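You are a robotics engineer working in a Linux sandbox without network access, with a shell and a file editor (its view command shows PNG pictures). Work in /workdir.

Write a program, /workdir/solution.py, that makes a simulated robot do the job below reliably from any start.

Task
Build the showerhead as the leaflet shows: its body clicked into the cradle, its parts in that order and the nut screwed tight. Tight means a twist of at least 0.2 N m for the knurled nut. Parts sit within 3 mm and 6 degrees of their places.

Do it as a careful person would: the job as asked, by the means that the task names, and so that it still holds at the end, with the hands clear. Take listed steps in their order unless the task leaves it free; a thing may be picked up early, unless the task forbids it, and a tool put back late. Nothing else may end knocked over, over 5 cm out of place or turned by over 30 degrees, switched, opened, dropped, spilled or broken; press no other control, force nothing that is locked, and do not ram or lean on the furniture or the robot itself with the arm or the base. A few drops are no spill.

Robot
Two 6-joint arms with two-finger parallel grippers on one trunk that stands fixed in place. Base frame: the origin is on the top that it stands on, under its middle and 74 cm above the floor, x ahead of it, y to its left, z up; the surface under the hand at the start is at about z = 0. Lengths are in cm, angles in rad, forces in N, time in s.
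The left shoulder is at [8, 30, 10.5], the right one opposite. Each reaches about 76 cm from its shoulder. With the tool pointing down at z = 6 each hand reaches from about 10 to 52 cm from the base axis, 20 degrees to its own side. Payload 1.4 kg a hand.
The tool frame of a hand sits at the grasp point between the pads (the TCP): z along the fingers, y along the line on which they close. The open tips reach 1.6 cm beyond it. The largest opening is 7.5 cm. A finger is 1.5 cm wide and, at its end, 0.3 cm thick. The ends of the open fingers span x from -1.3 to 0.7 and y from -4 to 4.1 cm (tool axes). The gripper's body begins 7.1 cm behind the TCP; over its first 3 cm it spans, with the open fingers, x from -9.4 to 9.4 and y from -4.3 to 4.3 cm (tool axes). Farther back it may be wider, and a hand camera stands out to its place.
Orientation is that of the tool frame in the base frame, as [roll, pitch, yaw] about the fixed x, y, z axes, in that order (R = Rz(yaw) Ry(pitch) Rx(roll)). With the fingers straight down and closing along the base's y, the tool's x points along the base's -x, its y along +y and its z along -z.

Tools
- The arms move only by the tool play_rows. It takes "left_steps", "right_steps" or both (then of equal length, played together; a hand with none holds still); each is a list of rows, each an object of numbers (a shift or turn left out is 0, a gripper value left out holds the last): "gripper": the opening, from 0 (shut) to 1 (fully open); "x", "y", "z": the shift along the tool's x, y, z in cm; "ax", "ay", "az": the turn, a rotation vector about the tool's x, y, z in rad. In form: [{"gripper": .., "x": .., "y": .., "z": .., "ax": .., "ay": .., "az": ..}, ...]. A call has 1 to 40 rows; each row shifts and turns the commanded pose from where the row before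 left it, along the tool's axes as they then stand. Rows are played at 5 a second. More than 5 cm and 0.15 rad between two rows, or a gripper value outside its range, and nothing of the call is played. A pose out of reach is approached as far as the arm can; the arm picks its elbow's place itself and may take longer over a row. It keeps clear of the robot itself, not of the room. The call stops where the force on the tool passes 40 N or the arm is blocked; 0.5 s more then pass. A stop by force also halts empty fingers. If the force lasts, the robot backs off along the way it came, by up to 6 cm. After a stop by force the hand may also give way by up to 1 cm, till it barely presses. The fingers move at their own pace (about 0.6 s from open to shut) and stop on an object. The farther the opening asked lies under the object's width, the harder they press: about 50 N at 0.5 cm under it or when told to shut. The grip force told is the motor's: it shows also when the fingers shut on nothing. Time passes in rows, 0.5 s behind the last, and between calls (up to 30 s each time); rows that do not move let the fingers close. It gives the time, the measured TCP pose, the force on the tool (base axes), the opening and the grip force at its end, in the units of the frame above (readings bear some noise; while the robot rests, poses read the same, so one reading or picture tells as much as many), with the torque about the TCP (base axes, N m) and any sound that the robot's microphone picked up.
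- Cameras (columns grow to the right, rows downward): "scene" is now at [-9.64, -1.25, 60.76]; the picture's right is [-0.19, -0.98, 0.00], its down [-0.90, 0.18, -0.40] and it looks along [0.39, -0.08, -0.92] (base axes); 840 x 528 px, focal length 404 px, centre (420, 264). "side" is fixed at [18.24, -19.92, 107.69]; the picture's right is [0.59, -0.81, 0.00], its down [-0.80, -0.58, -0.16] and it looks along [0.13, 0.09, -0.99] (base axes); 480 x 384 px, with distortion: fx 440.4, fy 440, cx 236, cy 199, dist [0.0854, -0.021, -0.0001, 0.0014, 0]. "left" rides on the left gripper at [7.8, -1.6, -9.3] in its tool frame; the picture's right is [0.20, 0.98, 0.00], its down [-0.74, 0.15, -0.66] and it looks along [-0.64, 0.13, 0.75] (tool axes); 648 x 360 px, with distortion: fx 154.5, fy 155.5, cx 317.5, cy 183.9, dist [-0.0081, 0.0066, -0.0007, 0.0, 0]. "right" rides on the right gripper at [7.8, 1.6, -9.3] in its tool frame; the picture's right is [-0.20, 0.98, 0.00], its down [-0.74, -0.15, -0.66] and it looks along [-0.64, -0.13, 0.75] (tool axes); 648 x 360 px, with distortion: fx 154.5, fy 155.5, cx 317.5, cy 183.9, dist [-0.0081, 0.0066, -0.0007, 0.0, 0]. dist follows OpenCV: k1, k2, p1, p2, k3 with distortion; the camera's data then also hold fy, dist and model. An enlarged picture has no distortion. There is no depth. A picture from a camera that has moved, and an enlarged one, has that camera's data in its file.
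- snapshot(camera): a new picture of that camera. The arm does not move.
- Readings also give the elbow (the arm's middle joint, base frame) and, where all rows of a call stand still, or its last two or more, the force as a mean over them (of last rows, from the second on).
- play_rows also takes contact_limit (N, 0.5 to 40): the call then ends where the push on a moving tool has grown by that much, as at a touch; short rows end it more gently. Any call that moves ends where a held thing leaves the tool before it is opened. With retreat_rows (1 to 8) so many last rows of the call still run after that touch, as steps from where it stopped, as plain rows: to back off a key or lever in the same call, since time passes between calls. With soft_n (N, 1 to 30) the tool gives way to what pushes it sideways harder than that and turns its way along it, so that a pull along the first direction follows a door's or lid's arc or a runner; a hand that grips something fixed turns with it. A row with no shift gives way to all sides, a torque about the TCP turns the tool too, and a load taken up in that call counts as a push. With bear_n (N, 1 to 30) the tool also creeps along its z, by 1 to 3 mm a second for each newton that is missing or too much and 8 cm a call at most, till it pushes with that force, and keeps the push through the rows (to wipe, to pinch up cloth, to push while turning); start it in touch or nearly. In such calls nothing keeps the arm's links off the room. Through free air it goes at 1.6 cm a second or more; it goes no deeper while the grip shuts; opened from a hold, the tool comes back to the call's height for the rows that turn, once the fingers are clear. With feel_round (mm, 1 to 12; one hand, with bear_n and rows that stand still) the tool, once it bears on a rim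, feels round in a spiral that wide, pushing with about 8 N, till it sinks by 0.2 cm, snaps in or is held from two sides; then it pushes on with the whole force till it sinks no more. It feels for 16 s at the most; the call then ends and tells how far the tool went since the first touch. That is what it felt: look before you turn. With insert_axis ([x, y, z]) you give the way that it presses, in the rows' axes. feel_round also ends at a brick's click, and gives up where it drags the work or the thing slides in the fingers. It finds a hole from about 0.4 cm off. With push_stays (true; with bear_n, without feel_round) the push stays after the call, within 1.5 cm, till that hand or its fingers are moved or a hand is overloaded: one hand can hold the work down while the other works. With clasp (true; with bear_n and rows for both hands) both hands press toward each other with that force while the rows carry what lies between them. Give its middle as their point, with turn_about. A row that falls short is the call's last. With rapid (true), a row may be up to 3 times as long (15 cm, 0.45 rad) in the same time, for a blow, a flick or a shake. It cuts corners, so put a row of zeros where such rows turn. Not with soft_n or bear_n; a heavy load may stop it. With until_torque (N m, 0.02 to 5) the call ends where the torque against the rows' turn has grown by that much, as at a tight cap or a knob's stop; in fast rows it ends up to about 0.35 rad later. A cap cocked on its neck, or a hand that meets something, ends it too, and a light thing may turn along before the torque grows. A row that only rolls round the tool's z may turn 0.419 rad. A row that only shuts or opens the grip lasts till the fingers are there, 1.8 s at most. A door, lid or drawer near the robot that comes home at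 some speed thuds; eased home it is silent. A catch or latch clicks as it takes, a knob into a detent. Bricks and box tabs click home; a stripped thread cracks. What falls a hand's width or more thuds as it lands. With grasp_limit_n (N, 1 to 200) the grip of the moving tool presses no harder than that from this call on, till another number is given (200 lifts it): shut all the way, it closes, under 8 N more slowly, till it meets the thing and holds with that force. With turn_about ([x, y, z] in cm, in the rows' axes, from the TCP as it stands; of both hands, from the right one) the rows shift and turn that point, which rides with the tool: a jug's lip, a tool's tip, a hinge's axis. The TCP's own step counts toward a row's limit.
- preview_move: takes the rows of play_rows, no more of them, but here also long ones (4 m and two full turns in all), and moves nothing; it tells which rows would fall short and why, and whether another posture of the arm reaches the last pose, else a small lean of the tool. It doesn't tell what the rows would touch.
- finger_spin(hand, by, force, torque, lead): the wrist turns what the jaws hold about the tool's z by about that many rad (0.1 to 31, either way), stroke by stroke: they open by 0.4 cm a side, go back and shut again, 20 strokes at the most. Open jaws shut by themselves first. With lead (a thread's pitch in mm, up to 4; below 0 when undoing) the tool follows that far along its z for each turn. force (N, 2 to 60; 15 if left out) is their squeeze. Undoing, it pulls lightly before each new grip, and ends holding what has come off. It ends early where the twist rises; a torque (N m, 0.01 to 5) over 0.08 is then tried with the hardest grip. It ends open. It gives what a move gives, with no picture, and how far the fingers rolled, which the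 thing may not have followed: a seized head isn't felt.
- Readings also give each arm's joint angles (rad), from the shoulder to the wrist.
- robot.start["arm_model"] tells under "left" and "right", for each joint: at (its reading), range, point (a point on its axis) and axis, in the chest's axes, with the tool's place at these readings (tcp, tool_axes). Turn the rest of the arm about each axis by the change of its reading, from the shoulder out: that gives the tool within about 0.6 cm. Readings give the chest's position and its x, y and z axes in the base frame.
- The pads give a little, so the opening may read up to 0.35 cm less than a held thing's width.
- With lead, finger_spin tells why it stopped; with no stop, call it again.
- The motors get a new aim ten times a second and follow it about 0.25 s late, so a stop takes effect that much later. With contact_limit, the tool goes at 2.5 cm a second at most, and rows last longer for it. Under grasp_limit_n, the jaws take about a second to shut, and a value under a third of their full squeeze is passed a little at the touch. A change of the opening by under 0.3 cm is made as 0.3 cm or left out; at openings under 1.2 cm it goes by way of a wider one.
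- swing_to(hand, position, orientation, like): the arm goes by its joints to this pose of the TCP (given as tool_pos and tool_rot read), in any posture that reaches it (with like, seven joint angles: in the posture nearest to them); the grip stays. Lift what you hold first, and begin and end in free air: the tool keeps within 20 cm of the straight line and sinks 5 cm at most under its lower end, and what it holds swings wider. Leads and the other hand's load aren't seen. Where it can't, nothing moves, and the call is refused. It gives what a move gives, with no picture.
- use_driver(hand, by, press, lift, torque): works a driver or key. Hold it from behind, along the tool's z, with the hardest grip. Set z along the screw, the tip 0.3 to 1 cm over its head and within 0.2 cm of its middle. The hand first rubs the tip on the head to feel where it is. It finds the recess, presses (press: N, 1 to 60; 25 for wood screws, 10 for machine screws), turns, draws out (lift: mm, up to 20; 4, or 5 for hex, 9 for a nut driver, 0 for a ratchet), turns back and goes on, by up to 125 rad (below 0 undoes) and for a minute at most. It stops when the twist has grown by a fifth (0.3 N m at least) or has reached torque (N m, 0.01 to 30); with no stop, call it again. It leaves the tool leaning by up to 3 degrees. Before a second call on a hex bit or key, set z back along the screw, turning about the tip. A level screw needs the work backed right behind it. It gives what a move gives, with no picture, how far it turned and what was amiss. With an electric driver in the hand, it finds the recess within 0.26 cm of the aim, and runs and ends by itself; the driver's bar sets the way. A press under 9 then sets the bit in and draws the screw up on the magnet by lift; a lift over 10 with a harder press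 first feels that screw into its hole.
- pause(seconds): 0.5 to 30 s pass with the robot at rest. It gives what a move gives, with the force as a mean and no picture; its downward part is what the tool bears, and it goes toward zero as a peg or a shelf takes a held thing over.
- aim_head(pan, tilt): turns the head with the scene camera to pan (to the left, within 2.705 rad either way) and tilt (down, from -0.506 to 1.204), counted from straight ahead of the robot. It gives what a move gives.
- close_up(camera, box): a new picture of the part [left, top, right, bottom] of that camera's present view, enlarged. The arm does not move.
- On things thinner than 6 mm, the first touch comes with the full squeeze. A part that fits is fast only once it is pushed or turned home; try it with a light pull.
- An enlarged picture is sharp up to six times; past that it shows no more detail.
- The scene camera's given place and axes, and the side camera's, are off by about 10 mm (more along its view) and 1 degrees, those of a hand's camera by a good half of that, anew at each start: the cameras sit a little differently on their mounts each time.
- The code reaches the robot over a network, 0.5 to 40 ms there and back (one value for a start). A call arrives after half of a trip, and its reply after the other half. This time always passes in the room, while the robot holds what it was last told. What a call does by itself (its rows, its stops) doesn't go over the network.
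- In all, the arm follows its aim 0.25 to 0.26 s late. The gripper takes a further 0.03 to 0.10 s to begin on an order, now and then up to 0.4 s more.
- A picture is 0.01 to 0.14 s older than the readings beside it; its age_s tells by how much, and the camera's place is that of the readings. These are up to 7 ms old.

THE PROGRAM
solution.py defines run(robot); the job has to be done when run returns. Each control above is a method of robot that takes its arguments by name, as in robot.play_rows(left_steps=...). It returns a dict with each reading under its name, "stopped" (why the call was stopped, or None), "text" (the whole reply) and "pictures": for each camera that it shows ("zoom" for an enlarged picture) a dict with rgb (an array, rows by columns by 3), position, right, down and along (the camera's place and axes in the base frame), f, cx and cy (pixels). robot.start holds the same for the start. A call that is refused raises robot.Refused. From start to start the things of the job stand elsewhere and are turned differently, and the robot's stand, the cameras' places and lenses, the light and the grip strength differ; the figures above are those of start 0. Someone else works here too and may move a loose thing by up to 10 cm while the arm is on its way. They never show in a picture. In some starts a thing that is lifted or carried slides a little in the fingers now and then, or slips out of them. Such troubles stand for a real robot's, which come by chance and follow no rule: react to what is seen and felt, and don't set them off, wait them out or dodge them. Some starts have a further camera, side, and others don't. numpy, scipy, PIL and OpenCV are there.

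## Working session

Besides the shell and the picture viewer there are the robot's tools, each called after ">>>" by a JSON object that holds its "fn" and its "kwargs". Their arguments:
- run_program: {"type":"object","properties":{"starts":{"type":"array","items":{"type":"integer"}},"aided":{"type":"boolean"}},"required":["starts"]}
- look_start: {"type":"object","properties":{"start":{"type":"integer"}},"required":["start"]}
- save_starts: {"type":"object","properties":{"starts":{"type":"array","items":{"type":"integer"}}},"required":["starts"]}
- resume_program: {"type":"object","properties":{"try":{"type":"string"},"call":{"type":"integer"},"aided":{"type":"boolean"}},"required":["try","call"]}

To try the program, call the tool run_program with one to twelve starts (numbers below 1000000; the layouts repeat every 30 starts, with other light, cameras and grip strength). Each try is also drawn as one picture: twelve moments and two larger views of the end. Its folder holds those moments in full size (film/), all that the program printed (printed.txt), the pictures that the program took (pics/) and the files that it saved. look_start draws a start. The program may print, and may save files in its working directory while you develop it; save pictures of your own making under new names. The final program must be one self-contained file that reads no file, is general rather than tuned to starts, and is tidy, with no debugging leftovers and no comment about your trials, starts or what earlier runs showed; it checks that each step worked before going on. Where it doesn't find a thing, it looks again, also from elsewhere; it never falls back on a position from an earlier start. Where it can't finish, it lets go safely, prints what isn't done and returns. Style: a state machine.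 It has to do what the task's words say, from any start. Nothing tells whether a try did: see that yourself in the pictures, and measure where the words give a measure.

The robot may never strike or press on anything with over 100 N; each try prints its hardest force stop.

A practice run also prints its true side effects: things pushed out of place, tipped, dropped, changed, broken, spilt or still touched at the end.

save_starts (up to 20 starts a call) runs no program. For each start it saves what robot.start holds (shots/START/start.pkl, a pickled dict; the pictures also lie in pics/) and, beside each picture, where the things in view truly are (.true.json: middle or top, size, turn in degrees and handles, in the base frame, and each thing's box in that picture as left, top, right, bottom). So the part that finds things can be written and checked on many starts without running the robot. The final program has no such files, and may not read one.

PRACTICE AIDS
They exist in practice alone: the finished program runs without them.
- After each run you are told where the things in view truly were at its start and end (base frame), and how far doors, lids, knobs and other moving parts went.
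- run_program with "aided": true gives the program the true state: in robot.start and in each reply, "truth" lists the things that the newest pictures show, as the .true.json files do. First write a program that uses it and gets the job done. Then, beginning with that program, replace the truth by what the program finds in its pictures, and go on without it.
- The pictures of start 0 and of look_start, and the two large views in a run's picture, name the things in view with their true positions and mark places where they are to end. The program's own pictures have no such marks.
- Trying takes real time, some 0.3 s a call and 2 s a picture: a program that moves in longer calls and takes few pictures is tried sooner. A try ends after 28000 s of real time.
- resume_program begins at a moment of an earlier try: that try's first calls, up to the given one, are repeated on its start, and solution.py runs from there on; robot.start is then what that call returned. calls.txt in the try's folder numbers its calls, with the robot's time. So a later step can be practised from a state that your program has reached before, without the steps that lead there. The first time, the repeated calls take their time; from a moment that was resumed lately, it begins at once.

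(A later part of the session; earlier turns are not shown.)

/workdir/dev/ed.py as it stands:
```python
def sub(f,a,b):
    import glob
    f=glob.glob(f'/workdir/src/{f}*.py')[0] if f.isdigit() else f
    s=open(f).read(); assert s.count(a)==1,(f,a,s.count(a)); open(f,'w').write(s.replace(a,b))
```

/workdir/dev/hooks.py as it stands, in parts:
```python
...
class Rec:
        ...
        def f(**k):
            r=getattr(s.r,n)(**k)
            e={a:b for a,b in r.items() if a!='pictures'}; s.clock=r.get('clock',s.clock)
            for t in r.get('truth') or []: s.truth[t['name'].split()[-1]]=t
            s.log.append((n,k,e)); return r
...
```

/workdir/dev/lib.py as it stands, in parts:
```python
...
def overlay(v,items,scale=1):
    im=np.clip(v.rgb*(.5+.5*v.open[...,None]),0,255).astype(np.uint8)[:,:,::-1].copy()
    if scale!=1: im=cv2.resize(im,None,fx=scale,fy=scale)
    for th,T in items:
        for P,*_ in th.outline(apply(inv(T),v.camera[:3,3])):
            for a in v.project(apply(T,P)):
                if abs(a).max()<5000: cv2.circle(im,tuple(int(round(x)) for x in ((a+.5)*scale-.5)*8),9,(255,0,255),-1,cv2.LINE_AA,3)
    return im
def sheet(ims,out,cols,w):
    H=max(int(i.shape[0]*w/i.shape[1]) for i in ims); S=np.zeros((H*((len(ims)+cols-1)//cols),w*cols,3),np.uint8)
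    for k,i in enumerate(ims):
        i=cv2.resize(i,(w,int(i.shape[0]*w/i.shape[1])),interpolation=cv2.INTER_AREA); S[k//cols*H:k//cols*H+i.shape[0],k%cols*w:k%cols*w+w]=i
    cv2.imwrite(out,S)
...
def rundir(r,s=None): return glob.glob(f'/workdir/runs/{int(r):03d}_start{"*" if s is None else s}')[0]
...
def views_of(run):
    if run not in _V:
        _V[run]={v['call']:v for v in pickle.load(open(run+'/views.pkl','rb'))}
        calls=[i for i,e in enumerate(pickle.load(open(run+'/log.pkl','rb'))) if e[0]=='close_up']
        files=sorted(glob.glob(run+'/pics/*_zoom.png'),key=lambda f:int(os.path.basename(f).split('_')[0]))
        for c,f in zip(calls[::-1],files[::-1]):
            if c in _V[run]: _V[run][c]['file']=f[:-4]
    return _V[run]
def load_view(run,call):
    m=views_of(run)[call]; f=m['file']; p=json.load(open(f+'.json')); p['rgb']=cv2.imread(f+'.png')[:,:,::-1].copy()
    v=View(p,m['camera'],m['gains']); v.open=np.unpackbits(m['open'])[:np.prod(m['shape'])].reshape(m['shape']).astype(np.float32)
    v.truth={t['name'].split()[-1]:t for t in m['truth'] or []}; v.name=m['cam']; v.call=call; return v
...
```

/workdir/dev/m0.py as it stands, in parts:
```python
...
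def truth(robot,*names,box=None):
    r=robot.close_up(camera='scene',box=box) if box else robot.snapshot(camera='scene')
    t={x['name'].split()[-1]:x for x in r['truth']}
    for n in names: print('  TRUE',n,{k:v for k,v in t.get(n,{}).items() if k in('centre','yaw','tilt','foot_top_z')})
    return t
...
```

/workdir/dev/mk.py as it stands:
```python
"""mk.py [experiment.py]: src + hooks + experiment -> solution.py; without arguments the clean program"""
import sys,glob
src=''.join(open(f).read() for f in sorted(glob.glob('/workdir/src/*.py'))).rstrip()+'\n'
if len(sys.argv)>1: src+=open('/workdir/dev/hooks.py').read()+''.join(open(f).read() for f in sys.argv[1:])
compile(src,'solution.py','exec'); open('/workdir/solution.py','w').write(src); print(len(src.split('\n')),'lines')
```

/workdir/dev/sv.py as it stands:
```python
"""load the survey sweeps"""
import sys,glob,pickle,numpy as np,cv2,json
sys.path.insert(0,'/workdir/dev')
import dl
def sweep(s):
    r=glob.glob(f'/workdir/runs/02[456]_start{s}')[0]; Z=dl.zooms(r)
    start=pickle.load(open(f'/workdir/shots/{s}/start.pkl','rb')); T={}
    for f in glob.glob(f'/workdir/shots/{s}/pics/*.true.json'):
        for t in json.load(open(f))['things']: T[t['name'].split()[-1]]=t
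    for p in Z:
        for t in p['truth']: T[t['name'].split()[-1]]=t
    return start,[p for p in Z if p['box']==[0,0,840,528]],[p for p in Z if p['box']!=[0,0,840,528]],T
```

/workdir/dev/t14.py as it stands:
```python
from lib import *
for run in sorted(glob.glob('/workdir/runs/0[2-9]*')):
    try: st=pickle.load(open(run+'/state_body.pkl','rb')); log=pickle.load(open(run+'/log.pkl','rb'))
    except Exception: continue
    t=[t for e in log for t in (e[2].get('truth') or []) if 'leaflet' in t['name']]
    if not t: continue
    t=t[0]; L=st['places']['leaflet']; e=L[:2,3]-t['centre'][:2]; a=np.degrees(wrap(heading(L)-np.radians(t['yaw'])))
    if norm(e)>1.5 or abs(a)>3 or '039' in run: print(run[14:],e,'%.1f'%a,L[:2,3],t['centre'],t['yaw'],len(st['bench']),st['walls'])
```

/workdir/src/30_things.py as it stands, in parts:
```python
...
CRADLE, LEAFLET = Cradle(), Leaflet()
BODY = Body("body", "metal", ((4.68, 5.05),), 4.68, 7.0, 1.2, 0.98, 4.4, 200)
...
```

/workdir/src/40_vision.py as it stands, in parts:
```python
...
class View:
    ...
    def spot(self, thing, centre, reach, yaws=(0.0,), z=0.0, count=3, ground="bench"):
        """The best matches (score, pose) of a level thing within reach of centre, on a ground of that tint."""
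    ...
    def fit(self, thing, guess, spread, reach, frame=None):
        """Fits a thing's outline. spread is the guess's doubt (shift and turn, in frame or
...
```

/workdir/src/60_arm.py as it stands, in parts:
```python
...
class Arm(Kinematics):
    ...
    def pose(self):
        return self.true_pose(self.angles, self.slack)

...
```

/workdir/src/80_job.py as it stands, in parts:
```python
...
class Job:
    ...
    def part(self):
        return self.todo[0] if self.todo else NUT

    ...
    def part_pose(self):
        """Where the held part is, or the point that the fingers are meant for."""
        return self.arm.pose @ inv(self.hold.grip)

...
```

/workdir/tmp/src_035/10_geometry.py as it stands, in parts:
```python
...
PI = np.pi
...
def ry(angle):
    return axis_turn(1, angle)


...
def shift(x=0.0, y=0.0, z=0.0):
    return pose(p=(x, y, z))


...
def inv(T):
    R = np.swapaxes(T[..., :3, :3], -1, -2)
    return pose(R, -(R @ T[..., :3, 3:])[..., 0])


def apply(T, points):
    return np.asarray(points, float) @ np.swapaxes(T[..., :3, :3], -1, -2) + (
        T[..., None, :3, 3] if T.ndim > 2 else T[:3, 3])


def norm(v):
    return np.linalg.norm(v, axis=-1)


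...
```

```bash
cd /workdir; cat > dev/t17.py <<'EOF'
from lib import *
seen=set()
for run in sorted(glob.glob('/workdir/runs/0[23][0-9]_*'))[::-1]:
    s=int(run.split('start')[1])
    if s in seen: continue
    try:
        log=pickle.load(open(run+'/log.pkl','rb')); cr=pickle.load(open(run+'/state_body.pkl','rb'))['places']['cradle']
        cs=[i+1 for i,e in enumerate(log) if e[0]=='aim_head' and e[1]['tilt']==1.1 and e[1]['pan'] in (0,-1.2,1.2)]
        vs=[load_view(run,c) for c in cs[:3]]; assert len(vs)==3
    except Exception as e: continue
    seen.add(s)
    ms=[m for v in vs for m in v.spot(CRADLE,(50,0),45,np.arange(24)*PI/24,count=2)]
    mid=lambda T:apply(T,(CRADLE.MIDDLE,0,0))
    good=[norm(mid(P)-mid(cr))<6 for _,P in ms]
    b=max([m for m,g in zip(ms,good) if g]+[(0,cr)],key=lambda m:m[0]); f=max([m for m,g in zip(ms,good) if not g],key=lambda m:m[0])
    print(s%30,s,'true %.2f'%b[0],'false %.2f'%f[0],flush=True)
EOF
cd dev; python t17.py | sort -k4,4n | awk '{printf "%s%s",$0,(NR%4?" | ":"\n")}'
```

```text
15 45 true 0.80 false 0.23 | 13 73 true 0.82 false 0.48 | 2 2 true 0.82 false 0.41 | 13 43 true 0.83 false 0.47
26 56 true 0.83 false 0.50 | 13 13 true 0.84 false 0.46 | 6 36 true 0.84 false 0.30 | 8 8 true 0.84 false 0.35
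16 106 true 0.85 false 0.38 | 28 58 true 0.85 false 0.29 | 21 21 true 0.86 false 0.33 | 26 86 true 0.86 false 0.50
24 54 true 0.87 false 0.41 | 0 90 true 0.88 false 0.38 | 17 47 true 0.88 false 0.39 | 22 52 true 0.88 false 0.21
3 33 true 0.88 false 0.26 | 9 69 true 0.88 false 0.28 | 0 60 true 0.89 false 0.49 | 1 61 true 0.89 false 0.24
14 74 true 0.89 false 0.50 | 16 76 true 0.89 false 0.48 | 3 3 true 0.89 false 0.26 | 9 39 true 0.89 false 0.30
14 44 true 0.90 false 0.52 | 18 48 true 0.90 false 0.23 | 19 49 true 0.90 false 0.23 | 4 34 true 0.90 false 0.25
5 5 true 0.90 false 0.58 | 1 1 true 0.91 false 0.22 | 10 40 true 0.91 false 0.22 | 14 14 true 0.91 false 0.21
20 50 true 0.91 false 0.31 | 25 85 true 0.91 false 0.21 | 7 7 true 0.91 false 0.24 | 12 42 true 0.92 false 0.26
29 89 true 0.92 false 0.25 | 
```

```bash
cd /workdir; python dev/mk.py dev/x2.py; awk 'length>120' src/*.py
```

```text
2259 lines
```

>>> {"fn": "run_program", "kwargs": {"starts": [63,65,77,83,87,62,64,66,67,68,70,71], "aided": true}}

```text
start 63: the program ran to its end; ended at 1155 s after 981 calls; force stops 0; side effects: none; picture: runs/040_start63/film.png
truly, at the start (base frame, cm): mesh strainer middle [20.0, 25.2, 0.4], turned 119.0 degrees; pleated filter middle [43.3, -13.3, 0.5], turned 13.0 degrees; bead cartridge middle [12.7, 2.9, 0.5], turned -149.0 degrees; spray rotor middle [38.7, 6.7, 0.4], turned -124.0 degrees; spindle seal middle [30.5, 6.3, 0.4], turned -78.0 degrees; spray plate middle [41.0, -23.6, 0.8], turned -175.0 degrees; showerhead body middle [22.8, -41.4, 3.5], turned 125.0 degrees; knurled nut middle [13.6, -22.3, 0.7], turned 50.0 degrees; showerhead leaflet middle [62.2, -21.8, 13.3], turned -89.0 degrees
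truly, at the end (base frame, cm): mesh strainer middle [26.0, -6.9, 2.3], turned -84.0 degrees; pleated filter middle [26.0, -7.0, 3.2], turned 34.0 degrees; bead cartridge middle [26.0, -6.9, 4.2], turned -173.0 degrees; spray rotor middle [26.0, -7.0, 5.1], turned -158.0 degrees; spindle seal middle [26.0, -7.0, 5.9], turned -90.0 degrees; spray plate middle [26.0, -7.0, 6.5], turned -142.0 degrees; showerhead body middle [26.0, -14.6, 4.7], turned -90.0 degrees; knurled nut middle [26.0, -7.0, 8.0], turned -164.0 degrees
the showerhead is built

start 65: the program ran to its end; ended at 1259 s after 1067 calls; force stops 0; side effects: none; picture: runs/040_start65/film.png
truly, at the start (base frame, cm): mesh strainer middle [24.8, 9.9, 0.4], turned 3.0 degrees; pleated filter middle [49.6, -0.5, 0.5], turned 127.0 degrees; bead cartridge middle [13.3, 21.2, 0.5], turned -176.0 degrees; spray rotor middle [29.9, 23.2, 0.4], turned -35.0 degrees; spindle seal middle [34.0, 6.2, 0.4], turned -80.0 degrees; spray plate middle [14.9, -6.1, 0.8], turned 23.0 degrees; showerhead body middle [33.6, -58.2, 3.5], turned -26.0 degrees; knurled nut middle [36.5, -36.5, 0.7], turned -95.0 degrees; showerhead leaflet middle [67.3, -24.7, 13.3], turned -94.0 degrees
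truly, at the end (base frame, cm): mesh strainer middle [31.0, -11.9, 2.3], turned -31.0 degrees; pleated filter middle [31.0, -11.9, 3.2], turned 83.0 degrees; bead cartridge middle [30.9, -12.0, 4.2], turned 83.0 degrees; spray rotor middle [31.1, -12.0, 5.1], turned -91.0 degrees; spindle seal middle [30.9, -12.0, 5.9], turned -101.0 degrees; spray plate middle [31.0, -12.0, 6.5], turned -11.0 degrees; showerhead body middle [31.0, -19.6, 4.7], turned -90.0 degrees; knurled nut middle [31.0, -12.0, 8.0], turned 16.0 degrees
filter, thread: it did not go onto the spindle
the showerhead is built

start 77: the program ran to its end; ended at 1474 s after 1562 calls; force stops 0; side effects: none; picture: runs/040_start77/film.png
truly, at the start (base frame, cm): mesh strainer middle [16.8, 58.8, 0.4], turned 161.0 degrees; pleated filter middle [18.0, 20.5, 0.5], turned 109.0 degrees; bead cartridge middle [48.5, 19.1, 0.5], turned -111.0 degrees; spray rotor middle [31.4, 59.0, 0.4], turned 114.0 degrees; spindle seal middle [12.4, 48.1, 0.4], turned -117.0 degrees; spray plate middle [37.0, 45.3, 0.8], turned -152.0 degrees; showerhead body middle [31.3, -8.8, 3.5], turned 153.0 degrees; knurled nut middle [24.0, 4.9, 0.7], turned 108.0 degrees; showerhead leaflet middle [66.6, 26.7, 13.3], turned -93.0 degrees
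truly, at the end (base frame, cm): mesh strainer middle [31.0, 28.0, 2.3], turned 100.0 degrees; pleated filter middle [30.9, 28.0, 3.2], turned 98.0 degrees; bead cartridge middle [31.1, 28.0, 4.2], turned -100.0 degrees; spray rotor middle [31.1, 28.0, 5.1], turned 75.0 degrees; spindle seal middle [31.0, 28.0, 5.9], turned 141.0 degrees; spray plate middle [31.0, 28.0, 6.5], turned -151.0 degrees; showerhead body middle [31.0, 20.4, 4.7], turned -90.0 degrees; knurled nut middle [31.0, 28.0, 8.0], turned -177.0 degrees
plate, pick: stopped in row 9 (left hand): the held thing left the tool; the commanded pose is now the measured one
the showerhead is built

start 83: the program ran to its end; ended at 1169 s after 976 calls; force stops 0; side effects: none; picture: runs/040_start83/film.png
truly, at the start (base frame, cm): mesh strainer middle [48.2, 23.1, 0.4], turned -75.0 degrees; pleated filter middle [17.9, -15.2, 0.5], turned 98.0 degrees; bead cartridge middle [28.9, 19.2, 0.5], turned 4.0 degrees; spray rotor middle [22.4, 29.8, 0.4], turned 132.0 degrees; spindle seal middle [25.6, 11.8, 0.4], turned -157.0 degrees; spray plate middle [47.8, -5.5, 0.8], turned 95.0 degrees; showerhead body middle [31.0, -38.9, 3.5], turned 130.0 degrees; knurled nut middle [36.8, 21.4, 0.7], turned -65.0 degrees; showerhead leaflet middle [64.2, -2.6, 13.3], turned -89.0 degrees
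truly, at the end (base frame, cm): mesh strainer middle [31.0, -2.0, 2.3], turned -109.0 degrees; pleated filter middle [31.0, -2.0, 3.2], turned 132.0 degrees; bead cartridge middle [31.0, -1.9, 4.2], turned -30.0 degrees; spray rotor middle [30.9, -2.0, 5.1], turned 31.0 degrees; spindle seal middle [31.0, -2.0, 5.9], turned 159.0 degrees; spray plate middle [30.9, -2.0, 6.5], turned 106.0 degrees; showerhead body middle [31.0, -9.6, 4.7], turned -90.0 degrees; knurled nut middle [31.0, -2.0, 8.0], turned -65.0 degrees
the showerhead is built

start 87: the program ran to its end; ended at 1097 s after 966 calls; force stops 0; side effects: none; picture: runs/040_start87/film.png
truly, at the start (base frame, cm): mesh strainer middle [30.0, 13.4, 0.4], turned 36.0 degrees; pleated filter middle [12.4, 0.9, 0.5], turned -102.0 degrees; bead cartridge middle [41.6, -0.8, 0.5], turned 37.0 degrees; spray rotor middle [42.9, 13.0, 0.4], turned -102.0 degrees; spindle seal middle [16.6, 13.4, 0.4], turned -159.0 degrees; spray plate middle [13.4, -10.9, 0.8], turned 41.0 degrees; showerhead body middle [27.1, -40.0, 3.5], turned -170.0 degrees; knurled nut middle [48.1, -20.6, 0.7], turned -146.0 degrees; showerhead leaflet middle [64.7, -0.6, 13.3], turned -89.0 degrees
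truly, at the end (base frame, cm): mesh strainer middle [31.0, -7.0, 2.3], turned 13.0 degrees; pleated filter middle [31.0, -7.1, 3.2], turned -69.0 degrees; bead cartridge middle [31.0, -7.0, 4.2], turned 26.0 degrees; spray rotor middle [31.1, -7.0, 5.1], turned -136.0 degrees; spindle seal middle [31.0, -7.0, 5.9], turned 172.0 degrees; spray plate middle [31.0, -7.0, 6.5], turned 53.0 degrees; showerhead body middle [31.0, -14.6, 4.7], turned -90.0 degrees; knurled nut middle [31.0, -7.0, 8.0], turned -103.0 degrees
the showerhead is built

start 62: the program ran to its end; ended at 1156 s after 998 calls; force stops 0; side effects: none; picture: runs/040_start62/film.png
truly, at the start (base frame, cm): mesh strainer middle [28.1, 12.9, 0.4], turned -67.0 degrees; pleated filter middle [43.1, 5.0, 0.5], turned 30.0 degrees; bead cartridge middle [45.2, -3.8, 0.5], turned -8.0 degrees; spray rotor middle [20.1, 23.6, 0.4], turned -4.0 degrees; spindle seal middle [19.4, 16.2, 0.4], turned -2.0 degrees; spray plate middle [14.5, -16.0, 0.8], turned 54.0 degrees; showerhead body middle [35.3, -38.2, 3.5], turned -8.0 degrees; knurled nut middle [44.8, -15.6, 0.7], turned -46.0 degrees; showerhead leaflet middle [64.8, -16.4, 13.3], turned -88.0 degrees
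truly, at the end (base frame, cm): mesh strainer middle [31.0, -12.0, 2.3], turned -89.0 degrees; pleated filter middle [31.0, -12.0, 3.2], turned 19.0 degrees; bead cartridge middle [31.0, -12.0, 4.2], turned 16.0 degrees; spray rotor middle [31.1, -12.0, 5.1], turned -49.0 degrees; spindle seal middle [31.0, -12.0, 5.9], turned -40.0 degrees; spray plate middle [31.0, -12.0, 6.5], turned 78.0 degrees; showerhead body middle [31.0, -19.6, 4.7], turned -90.0 degrees; knurled nut middle [31.0, -12.0, 8.0], turned -13.0 degrees
the showerhead is built

start 64: the program ran to its end; ended at 1276 s after 1111 calls; force stops 0; side effects: none; picture: runs/040_start64/film.png
truly, at the start (base frame, cm): mesh strainer middle [12.0, 13.4, 0.4], turned 139.0 degrees; pleated filter middle [16.9, -17.1, 0.5], turned 73.0 degrees; bead cartridge middle [26.1, 5.0, 0.5], turned -160.0 degrees; spray rotor middle [44.2, -8.9, 0.4], turned 15.0 degrees; spindle seal middle [47.6, -28.3, 0.4], turned -81.0 degrees; spray plate middle [45.0, -20.6, 0.8], turned -1.0 degrees; showerhead body middle [34.4, -50.6, 3.5], turned 112.0 degrees; knurled nut middle [34.9, 7.7, 0.7], turned -113.0 degrees; showerhead leaflet middle [65.1, -16.9, 13.3], turned -91.0 degrees
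truly, at the end (base frame, cm): mesh strainer middle [31.0, -12.0, 2.3], turned 93.0 degrees; pleated filter middle [31.0, -12.0, 3.2], turned -7.0 degrees; bead cartridge middle [31.0, -12.0, 4.2], turned 177.0 degrees; spray rotor middle [31.0, -12.0, 5.1], turned 15.0 degrees; spindle seal middle [31.0, -12.0, 6.0], turned -9.0 degrees; spray plate middle [30.9, -12.0, 6.5], turned 20.0 degrees; showerhead body middle [31.0, -19.6, 4.7], turned -90.0 degrees; knurled nut middle [31.0, -12.0, 8.0], turned -116.0 degrees
body, seat: it hangs on the pegs
body, seat: it hangs on the pegs
the showerhead is built

start 66: the program ran to its end; ended at 1129 s after 960 calls; force stops 0; side effects: none; picture: runs/040_start66/film.png
truly, at the start (base frame, cm): mesh strainer middle [38.7, 11.7, 0.4], turned 162.0 degrees; pleated filter middle [40.9, 28.8, 0.5], turned 157.0 degrees; bead cartridge middle [16.9, 3.6, 0.5], turned 81.0 degrees; spray rotor middle [18.0, 21.3, 0.4], turned -111.0 degrees; spindle seal middle [33.2, 25.1, 0.4], turned 57.0 degrees; spray plate middle [45.4, 0.4, 0.8], turned 16.0 degrees; showerhead body middle [42.3, -29.9, 3.5], turned 83.0 degrees; knurled nut middle [16.0, -20.7, 0.7], turned -134.0 degrees; showerhead leaflet middle [64.3, -12.1, 13.3], turned -88.0 degrees
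truly, at the end (base frame, cm): mesh strainer middle [31.0, 3.0, 2.3], turned 106.0 degrees; pleated filter middle [31.0, 3.0, 3.2], turned 112.0 degrees; bead cartridge middle [31.0, 3.0, 4.2], turned 103.0 degrees; spray rotor middle [31.1, 3.0, 5.1], turned -79.0 degrees; spindle seal middle [31.0, 3.1, 5.9], turned 26.0 degrees; spray plate middle [30.9, 3.0, 6.5], turned 4.0 degrees; showerhead body middle [30.9, -4.6, 4.7], turned -90.0 degrees; knurled nut middle [31.0, 3.0, 8.0], turned -49.0 degrees
the showerhead is built

start 67: the program ran to its end; ended at 1145 s after 954 calls; force stops 0; side effects: none; picture: runs/040_start67/film.png
truly, at the start (base frame, cm): mesh strainer middle [18.0, 15.2, 0.4], turned -164.0 degrees; pleated filter middle [17.6, 6.2, 0.5], turned -3.0 degrees; bead cartridge middle [50.5, 22.6, 0.5], turned 173.0 degrees; spray rotor middle [16.1, -13.7, 0.4], turned 153.0 degrees; spindle seal middle [28.5, 34.7, 0.4], turned -60.0 degrees; spray plate middle [43.4, -10.0, 0.8], turned 121.0 degrees; showerhead body middle [27.9, -41.9, 3.5], turned 55.0 degrees; knurled nut middle [38.3, 7.3, 0.7], turned -170.0 degrees; showerhead leaflet middle [61.2, -14.5, 13.3], turned -92.0 degrees
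truly, at the end (base frame, cm): mesh strainer middle [31.0, -1.9, 2.3], turned 162.0 degrees; pleated filter middle [31.0, -1.9, 3.2], turned 30.0 degrees; bead cartridge middle [31.1, -2.0, 4.2], turned 128.0 degrees; spray rotor middle [31.0, -2.0, 5.1], turned -173.0 degrees; spindle seal middle [31.0, -2.0, 5.9], turned -143.0 degrees; spray plate middle [31.0, -2.0, 6.5], turned 132.0 degrees; showerhead body middle [31.0, -9.6, 4.7], turned -90.0 degrees; knurled nut middle [31.0, -2.0, 8.0], turned 152.0 degrees
the showerhead is built

start 68: the program ran to its end; ended at 1157 s after 984 calls; force stops 0; side effects: none; picture: runs/040_start68/film.png
truly, at the start (base frame, cm): mesh strainer middle [16.2, 15.0, 0.4], turned 60.0 degrees; pleated filter middle [18.8, -14.9, 0.5], turned 151.0 degrees; bead cartridge middle [12.2, -7.3, 0.5], turned -77.0 degrees; spray rotor middle [24.5, 8.8, 0.4], turned -163.0 degrees; spindle seal middle [34.5, -1.6, 0.4], turned -178.0 degrees; spray plate middle [31.4, -30.4, 0.8], turned -137.0 degrees; showerhead body middle [52.1, -46.2, 3.5], turned 38.0 degrees; knurled nut middle [58.8, -29.7, 0.7], turned -94.0 degrees; showerhead leaflet middle [60.7, 0.7, 13.3], turned -56.0 degrees
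truly, at the end (base frame, cm): mesh strainer middle [37.5, -14.9, 2.3], turned 6.0 degrees; pleated filter middle [37.4, -14.9, 3.2], turned 161.0 degrees; bead cartridge middle [37.5, -14.8, 4.2], turned -122.0 degrees; spray rotor middle [37.5, -14.8, 5.1], turned 165.0 degrees; spindle seal middle [37.4, -14.9, 5.9], turned 157.0 degrees; spray plate middle [37.5, -14.9, 6.5], turned -116.0 degrees; showerhead body middle [42.8, -20.3, 4.7], turned -45.0 degrees; knurled nut middle [37.5, -14.8, 8.0], turned -53.0 degrees
the showerhead is built

start 70: the program ran to its end; ended at 1103 s after 936 calls; force stops 0; side effects: none; picture: runs/040_start70/film.png
truly, at the start (base frame, cm): mesh strainer middle [11.7, 9.4, 0.4], turned -175.0 degrees; pleated filter middle [38.1, 31.5, 0.5], turned 163.0 degrees; bead cartridge middle [27.9, 28.0, 0.5], turned -64.0 degrees; spray rotor middle [28.0, 37.1, 0.4], turned -76.0 degrees; spindle seal middle [41.7, 25.1, 0.4], turned -149.0 degrees; spray plate middle [48.3, 13.2, 0.8], turned -14.0 degrees; showerhead body middle [34.0, -23.3, 3.5], turned -162.0 degrees; knurled nut middle [40.2, 4.4, 0.7], turned -146.0 degrees; showerhead leaflet middle [67.2, 8.1, 13.3], turned -85.0 degrees
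truly, at the end (base frame, cm): mesh strainer middle [31.0, 8.0, 2.3], turned -177.0 degrees; pleated filter middle [31.0, 8.0, 3.2], turned 91.0 degrees; bead cartridge middle [31.0, 8.1, 4.2], turned -120.0 degrees; spray rotor middle [31.0, 8.0, 5.1], turned -145.0 degrees; spindle seal middle [31.0, 8.0, 5.9], turned 167.0 degrees; spray plate middle [30.9, 8.0, 6.5], turned -25.0 degrees; showerhead body middle [31.0, 0.4, 4.7], turned -90.0 degrees; knurled nut middle [31.0, 8.0, 8.0], turned 177.0 degrees
the showerhead is built

start 71: the program ran to its end; ended at 1135 s after 941 calls; force stops 0; side effects: none; picture: runs/040_start71/film.png
truly, at the start (base frame, cm): mesh strainer middle [49.6, 38.0, 0.4], turned 140.0 degrees; pleated filter middle [24.0, 29.1, 0.5], turned -158.0 degrees; bead cartridge middle [43.6, 24.0, 0.5], turned -11.0 degrees; spray rotor middle [19.6, 49.1, 0.4], turned 41.0 degrees; spindle seal middle [43.1, 17.7, 0.4], turned 76.0 degrees; spray plate middle [46.7, 1.9, 0.8], turned -164.0 degrees; showerhead body middle [22.6, -13.4, 3.5], turned 25.0 degrees; knurled nut middle [32.0, 38.6, 0.7], turned 26.0 degrees; showerhead leaflet middle [67.2, 5.7, 13.3], turned -88.0 degrees
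truly, at the end (base frame, cm): mesh strainer middle [31.0, 18.0, 2.3], turned 108.0 degrees; pleated filter middle [31.0, 18.0, 3.2], turned 146.0 degrees; bead cartridge middle [31.1, 18.0, 4.2], turned -56.0 degrees; spray rotor middle [31.1, 18.0, 5.1], turned -37.0 degrees; spindle seal middle [31.0, 18.0, 5.9], turned 86.0 degrees; spray plate middle [31.0, 18.0, 6.5], turned -154.0 degrees; showerhead body middle [31.0, 10.4, 4.7], turned -90.0 degrees; knurled nut middle [31.0, 18.0, 8.0], turned -3.0 degrees
the showerhead is built
```

```bash
cd /workdir; sed -i "s/'039' in run/'040' in run/; s#runs/0\[2-9\]\*#runs/04*#" dev/t14.py; (cd dev; python t14.py | cut -c1-150); grep -E '!!|RINGS' runs/040_*/say.txt | cut -c10-200
```

```text
040_start62 [0.7  0.21] -0.0 [ 65.5  -16.19] [64.8, -16.4, 13.3] -88.0 487 [(array([[-1., -0.,  0.]]), array([-81.84]))]
040_start63 [ 0.46 -0.1 ] -0.5 [ 62.66 -21.9 ] [62.2, -21.8, 13.3] -89.0 533 [(array([[-1.,  0.,  0.]]), array([-76.49]))]
040_start64 [0.75 0.12] 0.2 [ 65.85 -16.78] [65.1, -16.9, 13.3] -91.0 496 [(array([[-1.,  0.,  0.]]), array([-81.8]))]
040_start65 [ 0.7  -0.11] 0.5 [ 68.   -24.81] [67.3, -24.7, 13.3] -94.0 500 [(array([[-1.,  0.,  0.]]), array([-81.93]))]
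040_start66 [0.62 0.01] 0.0 [ 64.92 -12.09] [64.3, -12.1, 13.3] -88.0 501 [(array([[-1., -0.,  0.]]), array([-81.79]))]
040_start67 [0.45 0.16] 0.4 [ 61.65 -14.34] [61.2, -14.5, 13.3] -92.0 471 [(array([[-1., -0.,  0.]]), array([-81.37]))]
040_start68 [0.2  0.33] -0.2 [60.9   1.03] [60.7, 0.7, 13.3] -56.0 423 [(array([[-0.71, -0.71,  0.  ]]), array([-66.34]))]
040_start70 [ 0.46 -0.1 ] -0.5 [67.66  8.  ] [67.2, 8.1, 13.3] -85.0 500 [(array([[-1.,  0.,  0.]]), array([-81.44]))]
040_start71 [ 0.62 -0.08] 0.5 [67.82  5.62] [67.2, 5.7, 13.3] -88.0 468 [(array([[-1., -0.,  0.]]), array([-81.86]))]
040_start77 [ 0.54 -0.13] 0.4 [67.14 26.57] [66.6, 26.7, 13.3] -93.0 468 [(array([[-1.,  0.,  0.]]), array([-81.7]))]
040_start83 [0.46 0.1 ] 0.3 [64.66 -2.5 ] [64.2, -2.6, 13.3] -89.0 507 [(array([[-1., -0.,  0.]]), array([-81.77]))]
040_start87 [ 0.39 -0.04] -0.3 [65.09 -0.64] [64.7, -0.6, 13.3] -89.0 524 [(array([[-1., -0.,  0.]]), array([-81.49]))]
start62/say.txt:[675 710]   RINGS True 0.70
start63/say.txt:[650 710]   RINGS True 0.79
start64/say.txt:[246 265] !! SETBACK it hangs on the pegs
start64/say.txt:[267 286] !! SETBACK it hangs on the pegs
start64/say.txt:[785 838]   RINGS True 0.69
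start65/say.txt:[400 435] !! SETBACK it did not go onto the spindle
start65/say.txt:[731 807]   RINGS True 0.80
start66/say.txt:[641 689]   RINGS True 0.82
start67/say.txt:[609 677]   RINGS True 0.77
start68/say.txt:[653 711]   RINGS True 0.74
start70/say.txt:[607 658]   RINGS True 0.73
start71/say.txt:[613 687]   RINGS True 0.78
start77/say.txt:[816 599]   !! peered left strainer True
start77/say.txt:[1188 981]   RINGS True 0.78
start77/say.txt:[1213 1002] !! SETBACK stopped in row 9 (left hand): the held thing left the tool; the commanded pose is now the measured one
start83/say.txt:[637 706]   RINGS True 0.71
start87/say.txt:[647 669]   RINGS True 0.80
```

```bash
cd /workdir; awk '/== CHOOSE body/{p=1} /DONE body/{print; exit} p' runs/040_start64/say.txt | cut -c1-170
```

```text
[181 196] == CHOOSE body
[181 196]   hold right cost 2.6 tilt 0.30 [-0.7   0.51 -0.32 -0.38 -0.23 -0.88]
[186 198] == PICK body
[190 202]   examine right body 0.91 [ 37.13 -58.02  -0.01] err [-0.12 -0.38 -0.01] yaw 0.2
[191 202]   handle right 0.45 [ 37.13 -58.02  -0.01] err [-0.12 -0.38 -0.01] yaw -0.4
[195 206]   examine right body 0.77 [ 37.21 -58.04  -0.06] err [-0.03 -0.39 -0.06] yaw 0.2
[203 213]   grip [0.95 0.96 0.72 0.95] w 0.9 in tool [1.31 0.07 5.42] lean 0.8 [ 37.2  -58.13  -0.04] err [-0.04 -0.48 -0.04] yaw 0.2
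[205 216]   grip [0.21 0.22 0.17 0.41] w 0.66 in tool [ 0.37 -0.04  5.77] lean 14.6 [ 37.04 -58.84   4.91] err [-0.13 -1.44  1.51] yaw -0.0 tilt 1
[205 216] == SEAT body
[206 216]   route right [(40, -30, 12), (31, -12, 11)]
[210 226]   grip [0.37 0.39 0.29 0.34] w 0.67 in tool [ 0.37 -0.04  5.77] lean 0.9 [ 31.62 -11.53   5.83] err [0.49 0.08 2.63] yaw 1.1 tilt 12
[211 226]   trueup 0.98 [ 0.    0.02 -0.  ]
[217 232]   grip [0.4  0.39 0.24 0.37] w 0.67 in tool [ 0.36 -0.05  5.78] lean 1.2 [ 31.35 -11.95   5.3 ] err [0.48 0.15 2.6 ] yaw 1.8 tilt 12
[218 232]   trueup 0.75 [0.   0.01 0.  ]
[227 242]   settle left [0.03 0.03 0.01] 0.021
[228 242]   grip [0.39 0.39 0.25 0.36] w 0.67 in tool [ 0.36 -0.05  5.78] lean 1.3 [ 31.4 -11.8   5.3] err [0.43 0.21 2.6 ] yaw 2.0 tilt 12
[229 242]   trueup 0.81 [ 0.   -0.03  0.03]
[238 252]   settle left [0.16 0.15 0.12] 0.010
[246 265] !! SETBACK it hangs on the pegs
[246 265] == RECOVER body
[248 268] == SEAT body
[252 270]   grip [0.32 0.35 0.26 0.31] w 0.68 in tool [ 0.36 -0.05  5.78] lean 0.5 [ 31.53 -11.72   5.79] err [0.4  0.1  2.39] yaw 4.0 tilt 10
[253 270]   trueup 0.95 [ 0.   -0.05 -0.  ]
[256 273]   grip [0.3  0.35 0.28 0.34] w 0.68 in tool [ 0.36 -0.05  5.78] lean 0.8 [ 31.16 -12.02   5.27] err [ 0.33 -0.    2.47] yaw 4.0 tilt 11
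[257 273]   trueup 0.80 [-0.   -0.04 -0.  ]
[258 273]   grip [0.3  0.35 0.28 0.32] w 0.68 in tool [ 0.36 -0.05  5.78] lean 0.7 [ 31.18 -12.     5.27] err [0.35 0.02 2.47] yaw 4.0 tilt 11
[259 273]   trueup 0.82 [-0.   -0.04 -0.  ]
[267 286] !! SETBACK it hangs on the pegs
[267 286] == RECOVER body
[269 289] == SET_DOWN body
[270 289]   route right [(25, -6, 12), (17, 0, 11)]
[278 306] == CHOOSE body
[281 313]   aside right [-1.6   0.31 -0.17 -0.44  0.   -0.01]
[281 313]   hold left cost 2.6 tilt 0.30 [-1.23  0.04  0.28 -0.65 -0.06 -0.12]
[286 315] == PICK body
[290 320]   examine left body 0.73 [16.51  0.46 -0.05] err [ 0.22  0.18 -0.05] yaw 7.0
[291 320]   handle left 0.98 [16.51  0.46 -0.05] err [ 0.22  0.18 -0.05] yaw 0.1
[295 324]   examine left body 0.64 [16.47  0.51 -0.1 ] err [ 0.18  0.23 -0.1 ] yaw 0.1
[303 331]   grip [0.88 0.88 0.52 0.88] w 0.9 in tool [1.38 0.05 5.32] lean 0.4 [16.53  0.46 -0.04] err [ 0.24  0.18 -0.04] yaw 0.2
[305 334]   grip [0.84 0.86 0.54 0.86] w 0.9 in tool [1.41 0.06 5.31] lean 1.2 [16.41  0.97  5.08] err [0.22 0.19 0.28] yaw 0.2 tilt 2
[305 334] == SEAT body
[306 334]   route left [(21, -3, 11), (31, -13, 12)]
[310 340]   grip [0.88 0.89 0.66 0.29] w 0.9 in tool [1.55 0.06 5.29] lean 3.4 [ 30.67 -11.66   5.41] err [0.04 0.14 1.31] yaw 0.1 tilt 4
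[311 340]   trueup 0.94 [0.04 0.03 0.05]
[321 351]   settle left [ 0.1  -0.05  0.59] 0.013
[322 351]   grip [0.88 0.87 0.54 0.85] w 0.9 in tool [1.51 0.04 5.31] lean 1.3 [ 31.49 -12.17   5.93] err [ 0.42 -0.07  0.13] yaw -1.2 tilt 1
[323 351]   trueup 0.94 [0.04 0.05 0.12]
[328 356]   grip [0.9  0.9  0.54 0.64] w 0.9 in tool [1.51 0.04 5.31] lean 0.7 [ 31.44 -12.08   5.42] err [ 0.38 -0.08  0.02] yaw -1.2
[329 356]   trueup 0.94 [0.04 0.03 0.02]
[338 366]   settle left [-0.13  0.13 -0.27] 0.013
[347 380] == CLICK body
[348 383]   bear 4 h 1.21 xy [-0.12 -0.07] F [4.8, -7.1, 10.5] 
[349 385]   bear 4 h 1.20 xy [-0.13 -0.07] F [4.3, -7.8, 12.3] 
[350 387]   bear 8 h 1.11 xy [-0.14 -0.09] F [3.4, -5.2, 13.6] 
[351 389]   bear 12 h 1.02 xy [-0.18 -0.13] F [-1.4, 2.4, 14.7] 
[352 392]   bear 16 h 0.92 xy [-0.18 -0.25] F [1.9, -0.7, 19.0] 
[353 394]   bear 20 h 0.62 xy [-0.27 -0.3 ] F [-1.8, 1.8, 21.9] ['heard: snap']
[358 400]   DONE body [ 31.31 -11.97   1.2 ] err [0.31 0.03 0.  ] yaw -0.0
```

```bash
cd /workdir; cat > dev/t18.py <<'EOF'
from lib import *
import time
run=rundir(40,64); V=views_of(run); ims=[]
for c in (205,210,217,252):
    v=load_view(run,c); f=V[c]['fits']; P=f[0][1]; pads=f[0][6]; t=v.truth['body']
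    if c==205: G=inv(pads)@P
    P=pads@G
    print(c,'true foot',t['foot_top_z'],t['tilt'],'guess',P[:3,3],'lean %.0f'%np.degrees(np.arccos(P[2,2])))
    res=[]
    for drop in (0,.7,1.4):
        for swing in (0,.25,-.25):
            r=v.fit(BODY,pads@pose(ry(swing))@inv(pads)@P@shift(z=-drop),(.4,.1,.3,.02,.12,0),.7,pads); res.append(r)
        print('  drop',drop,['%.2f z%.1f l%.0f'%(r.share,r.pose[2,3],np.degrees(np.arccos(r.pose[2,2]))) for r in res[-3:]])
    b=max(res,key=lambda r:r.share); ims.append(overlay(v,[(BODY,b.pose)]))
sheet(ims,'/workdir/tmp/a.png',4,380)
EOF
cd dev; python t18.py
```

```text
205 true foot [3.4, 10.8] 1 guess [ 37.16 -57.84   4.99] lean 0
  drop 0 ['0.22 z4.9 l2', '0.17 z4.9 l17', '0.41 z4.9 l15']
  drop 0.7 ['0.96 z3.4 l1', '0.27 z4.2 l12', '0.48 z4.2 l8']
  drop 1.4 ['0.96 z3.4 l1', '0.96 z3.4 l1', '0.96 z3.4 l1']
210 true foot [3.2, 15.6] 12 guess [ 31.16 -12.37   6.14] lean 14
  drop 0 ['0.21 z6.1 l14', '0.20 z6.5 l31', '0.34 z5.9 l3']
  drop 0.7 ['0.86 z4.6 l11', '0.33 z5.5 l24', '0.40 z5.3 l2']
  drop 1.4 ['0.84 z4.6 l11', '0.74 z4.7 l14', '0.85 z4.6 l11']
217 true foot [2.7, 15.1] 12 guess [ 30.87 -12.8    5.63] lean 14
  drop 0 ['0.25 z5.6 l13', '0.21 z6.0 l30', '0.36 z5.4 l2']
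  drop 0.7 ['0.86 z4.1 l11', '0.32 z5.0 l24', '0.38 z4.7 l2']
  drop 1.4 ['0.87 z4.1 l11', '0.82 z4.1 l11', '0.88 z4.1 l11']
252 true foot [3.4, 14.8] 10 guess [ 31.06 -12.57   6.13] lean 15
  drop 0 ['0.21 z6.1 l13', '0.19 z6.4 l31', '0.30 z5.8 l3']
  drop 0.7 ['0.85 z4.5 l9', '0.26 z5.8 l26', '0.39 z5.2 l1']
  drop 1.4 ['0.86 z4.5 l9', '0.65 z4.6 l13', '0.85 z4.5 l9']
```

View /workdir/tmp/a.png

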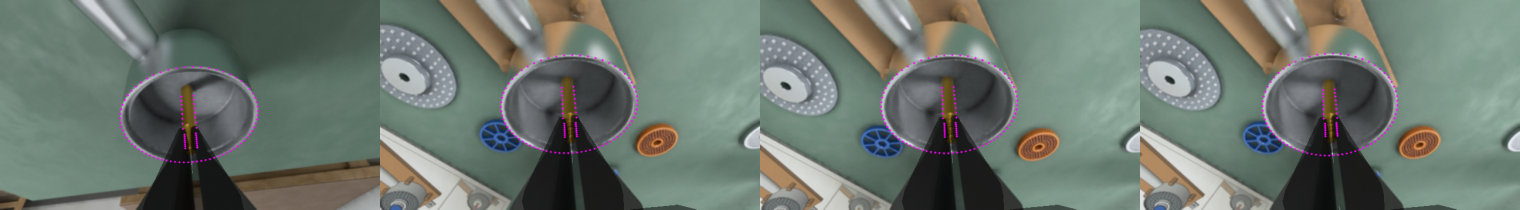

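```bash
cd /workdir; cat > tmp/e.py <<'EOF'
import sys; sys.path.insert(0,'dev')
from ed import sub
sub('80','''        for swing in (0, 0.25, -0.25):
            slid = view.fit(self.part, pads @ pose(ry(swing)) @ inv(pads) @ self.part_pose(),
''','''        for drop, swing in itertools.product((0, self.part.pad / 4), (0, 0.25, -0.25)):
            slid = view.fit(self.part, pads @ pose(ry(swing)) @ inv(pads) @ self.part_pose() @ shift(z=-drop),
''')
EOF
python tmp/e.py; awk '/== CHOOSE filter/{p=1} /DONE filter/{print; exit} p' runs/040_start65/say.txt | cut -c1-170; echo;  grep -n strainer runs/040_start77/say.txt | cut -c1-130 | awk 'NR<=14 || NR%8==0' | head -40
```

```text
[328 360] == CHOOSE filter
[331 366]   aside right [-1.6   0.3  -0.14 -0.45 -0.01 -0.01]
[331 366]   hold left cost 2.9 tilt 0.30 [-0.62  1.06 -1.13 -0.3  -0.    0.08]
[336 368] == PICK filter
[340 373]   mesh 0.0075 is filter scale 32
[340 373]   examine left filter 0.97 [50.48 -0.82  0.21] err [ 0.88 -0.32  0.21]
[350 385]   settle left [-0.14  0.04 -0.6 ] 0.016
[351 385]   mesh 0.0097 is filter scale 38
[351 385]   examine left filter 0.95 [50.23 -0.89  0.32] err [ 0.63 -0.39  0.32]
[361 395]   grip [0.98 0.98 0.98 0.98] w 5.59 in tool [ 0.48 -0.01  1.84] lean 0.4 [50.07 -0.78  0.17] err [ 0.47 -0.28  0.17]
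[363 397]   grip [0.96 0.96 0.96 0.96] w 5.59 in tool [ 0.48 -0.01  1.85] lean 0.5 [50.08 -0.85  4.3 ] err [ 1.68 -1.25  1.6 ] tilt 2
[363 397] == THREAD filter
[364 397]   route left [(33, -12, 13), (30, -14, 13)]
[368 402]   grip [0.84 0.84 0.84 0.84] w 5.59 in tool [ 0.48 -0.01  1.86] lean 0.6 [ 31.33 -12.31  10.24] err [ 0.23 -0.21  0.04] tilt 1
[369 402]   trueup 0.90 [0.03 0.09 0.  ]
[377 411]   grip [0.83 0.83 0.83 0.83] w 5.59 in tool [ 0.48 -0.01  1.86] lean 0.5 [ 31.34 -12.21   8.75] err [ 0.24 -0.11 -0.05] tilt 1
[378 411]   trueup 0.92 [-0.04  0.06 -0.06]
[387 421]   settle left [-0.15  0.28 -0.2 ] 0.009
[388 421]   grip [0.84 0.82 0.64 0.82] w 5.59 in tool [0.44 0.   1.85] lean 2.5 [ 31.16 -11.84   8.37] err [ 0.26 -0.14  0.27] tilt 3
[389 421]   trueup 0.95 [0.01 0.12 0.08]
[398 432]   settle left [-0.04  0.01  0.56] 0.013
[400 435]   grip [0.61 0.83 0.83 0.44] w 5.56 in tool [0.49 0.   1.73] lean 5.8 [ 31.2  -11.9    8.32] err [ 0.2  -0.2   0.42] tilt 6
[400 435] !! SETBACK it did not go onto the spindle
[400 435] == RECOVER filter
[402 437] == THREAD filter
[403 437]   route left [(31, -13, 13), (30, -14, 13)]
[407 441]   grip [0.83 0.84 0.83 0.83] w 5.56 in tool [0.49 0.   1.74] lean 0.8 [ 31.18 -12.22   9.62] err [ 0.08 -0.22  0.02] tilt 1
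[408 441]   trueup 0.94 [-0.02 -0.06  0.01]
[418 452]   grip [0.83 0.83 0.83 0.83] w 5.56 in tool [0.48 0.   1.73] lean 0.2 [ 31.21 -12.18   8.64] err [ 0.11 -0.18  0.14]
[419 452]   trueup 0.87 [ 0.03 -0.03  0.09]
[428 462]   settle left [-0.13  0.24 -0.27] 0.007
[429 462]   grip [0.83 0.83 0.75 0.56] w 5.56 in tool [0.48 0.   1.73] lean 0.3 [ 31.08 -11.94   8.44] err [ 0.18 -0.24  0.14]
[430 462]   trueup 0.93 [-0.   -0.03  0.07]
[438 471]   grip [0.83 0.83 0.74 0.62] w 5.56 in tool [0.47 0.   1.73] lean 0.1 [ 31.21 -12.19   7.04] err [ 0.11 -0.29  0.14]
[443 480] == PRESS filter
[443 480]   hold left cost 2.9 tilt 0.30 [-1.06  0.75 -0.57 -0.56  0.01  0.12]
[449 484]   trueup 0.86 [ 0.09 -0.05 -0.01]
[458 494]   settle left [-0.04  0.14 -0.22] 0.007
[461 501]   bear 4 h 6.71 xy [-0.41 -0.02] F [-3.8, 7.2, 2.2] 
[462 502]   bear 4 h 6.57 xy [-0.51 -0.01] F [-3.1, 5.6, 4.7] 
[463 505]   bear 8 h 6.37 xy [-0.55 -0.04] F [-4.7, 8.9, 7.3] 
[464 506]   bear 8 h 6.39 xy [-0.53 -0.02] F [2.5, -3.1, 13.2] 
[465 509]   bear 12 h 6.24 xy [-0.52 -0.08] F [-0.6, 0.3, 14.1] 
[466 511]   bear 16 h 4.50 xy [-0.56 -0.05] F [0.0, 2.2, 12.3] 
[467 513]   bear 16 h 3.45 xy [-0.53 -0.08] F [2.2, -4.2, 18.5] 
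[470 518]   DONE filter [ 31.21 -12.13   2.7 ] err [ 0.21 -0.23  0.  ]

12:[49 49]   examine scene strainer 0.00 [18.27 20.64 -0.  ] err [  1.47 -38.16  -0.  ]
14:[50 49]   examine scene strainer 0.32 [35.8  43.9   0.04] err [ 19.   -14.9    0.04]
16:[51 49]   examine scene strainer 0.29 [38.16 44.45  0.  ] err [ 21.36 -14.35   0.  ]
27:[69 55]   examine scene strainer 0.00 [-11.89   1.53  -0.  ] err [-28.69 -57.27  -0.  ]
29:[70 55]   examine scene strainer 0.00 [-10.58  23.71  -0.  ] err [-27.38 -35.09  -0.  ]
31:[71 55]   examine scene strainer 0.00 [-10.43  14.31  -0.  ] err [-27.23 -44.49  -0.  ]
33:[75 57]   examine scene strainer 0.00 [82.83  4.74  0.04] err [ 66.03 -54.06   0.04]
35:[76 57]   examine scene strainer 0.00 [ 81.89 -27.07   0.02] err [ 65.09 -85.87   0.02]
37:[77 57]   examine scene strainer 0.00 [ 82.02 -19.08   0.03] err [ 65.22 -77.88   0.03]
39:[84 62]   examine scene strainer 0.00 [-10.52  -9.06   0.  ] err [-27.32 -67.86   0.  ]
41:[85 62]   examine scene strainer 0.00 [-10.49 -21.25   0.  ] err [-27.29 -80.05   0.  ]
43:[86 62]   examine scene strainer 0.00 [-10.3  -14.96  -0.01] err [-27.1  -73.76  -0.01]
46:[91 64]   examine scene strainer 0.00 [ 35.69 -47.4    0.02] err [  18.89 -106.2     0.02]
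48:[92 64]   examine scene strainer 0.00 [ 41.29 -46.34  -0.01] err [  24.49 -105.14   -0.01]
55:[103 68]   examine scene strainer 0.00 [-10.65 -13.01  -0.01] err [-27.45 -71.81  -0.01]
73:[119 73]   examine scene strainer 0.00 [ 46.18 -46.43   0.02] err [  29.38 -105.23    0.02]
93:[140 79]   examine scene strainer 0.00 [81.04 64.33 -0.01] err [64.24  5.53 -0.01]
118:[181 126]   examine scene strainer 0.00 [21.36 59.01  0.01] err [4.56 0.21 0.01]
136:[201 132]   mesh 0.2771 is strainer scale 47
154:[217 136]   examine scene strainer 0.00 [81.9  72.43  0.01] err [65.1  13.63  0.01]
177:[245 147]   examine scene strainer 0.00 [23.46 49.35  0.02] err [ 6.66 -9.45  0.02]
199:[277 159]   examine scene strainer 0.00 [ 18.78 -47.19   0.03] err [   1.98 -105.99    0.03]
222:[308 170]   examine scene strainer 0.00 [21.73 55.49  0.01] err [ 4.93 -3.31  0.01]
244:[340 183]   examine scene strainer 0.00 [ -0.91 -47.36   0.02] err [ -17.71 -106.16    0.02]
320:[550 468]   examine scene strainer 0.00 [-10.7  24.1   0. ] err [-27.5 -34.7   0. ]
336:[567 475]   examine scene strainer 0.00 [-10.62  -9.73   0.  ] err [-27.42 -68.53   0.  ]
352:[584 480]   examine scene strainer 0.00 [-10.54  18.77   0.01] err [-27.34 -40.03   0.01]
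368:[601 487]   examine scene strainer 0.00 [  2.09 -46.41   0.02] err [ -14.71 -105.21    0.02]
386:[633 510]   examine scene strainer 0.10 [ 34.35 -46.29   0.  ] err [  17.55 -105.09    0.  ]
402:[662 523]   examine scene strainer 0.00 [26.   83.75 -0.  ] err [ 9.2  24.95 -0.  ]
418:[690 536]   examine scene strainer 0.00 [-10.67  23.4    0.  ] err [-27.47 -35.4    0.  ]
434:[710 546]   examine scene strainer 0.00 [82.89  4.12  0.05] err [ 66.09 -54.68   0.05]
450:[727 551]   examine scene strainer 0.00 [-10.94  48.83   0.01] err [-27.74  -9.97   0.01]
466:[755 563]   examine scene strainer 0.00 [-10.45 -15.72   0.  ] err [-27.25 -74.52   0.  ]
482:[778 573]   examine scene strainer 0.00 [25.64 83.61 -0.02] err [ 8.84 24.81 -0.02]
497:[813 593]   mesh 0.3307 is strainer scale 36
507:[828 608]   examine left strainer 0.96 [16.73 59.15 -0.09] err [-0.07  0.35 -0.09]
```

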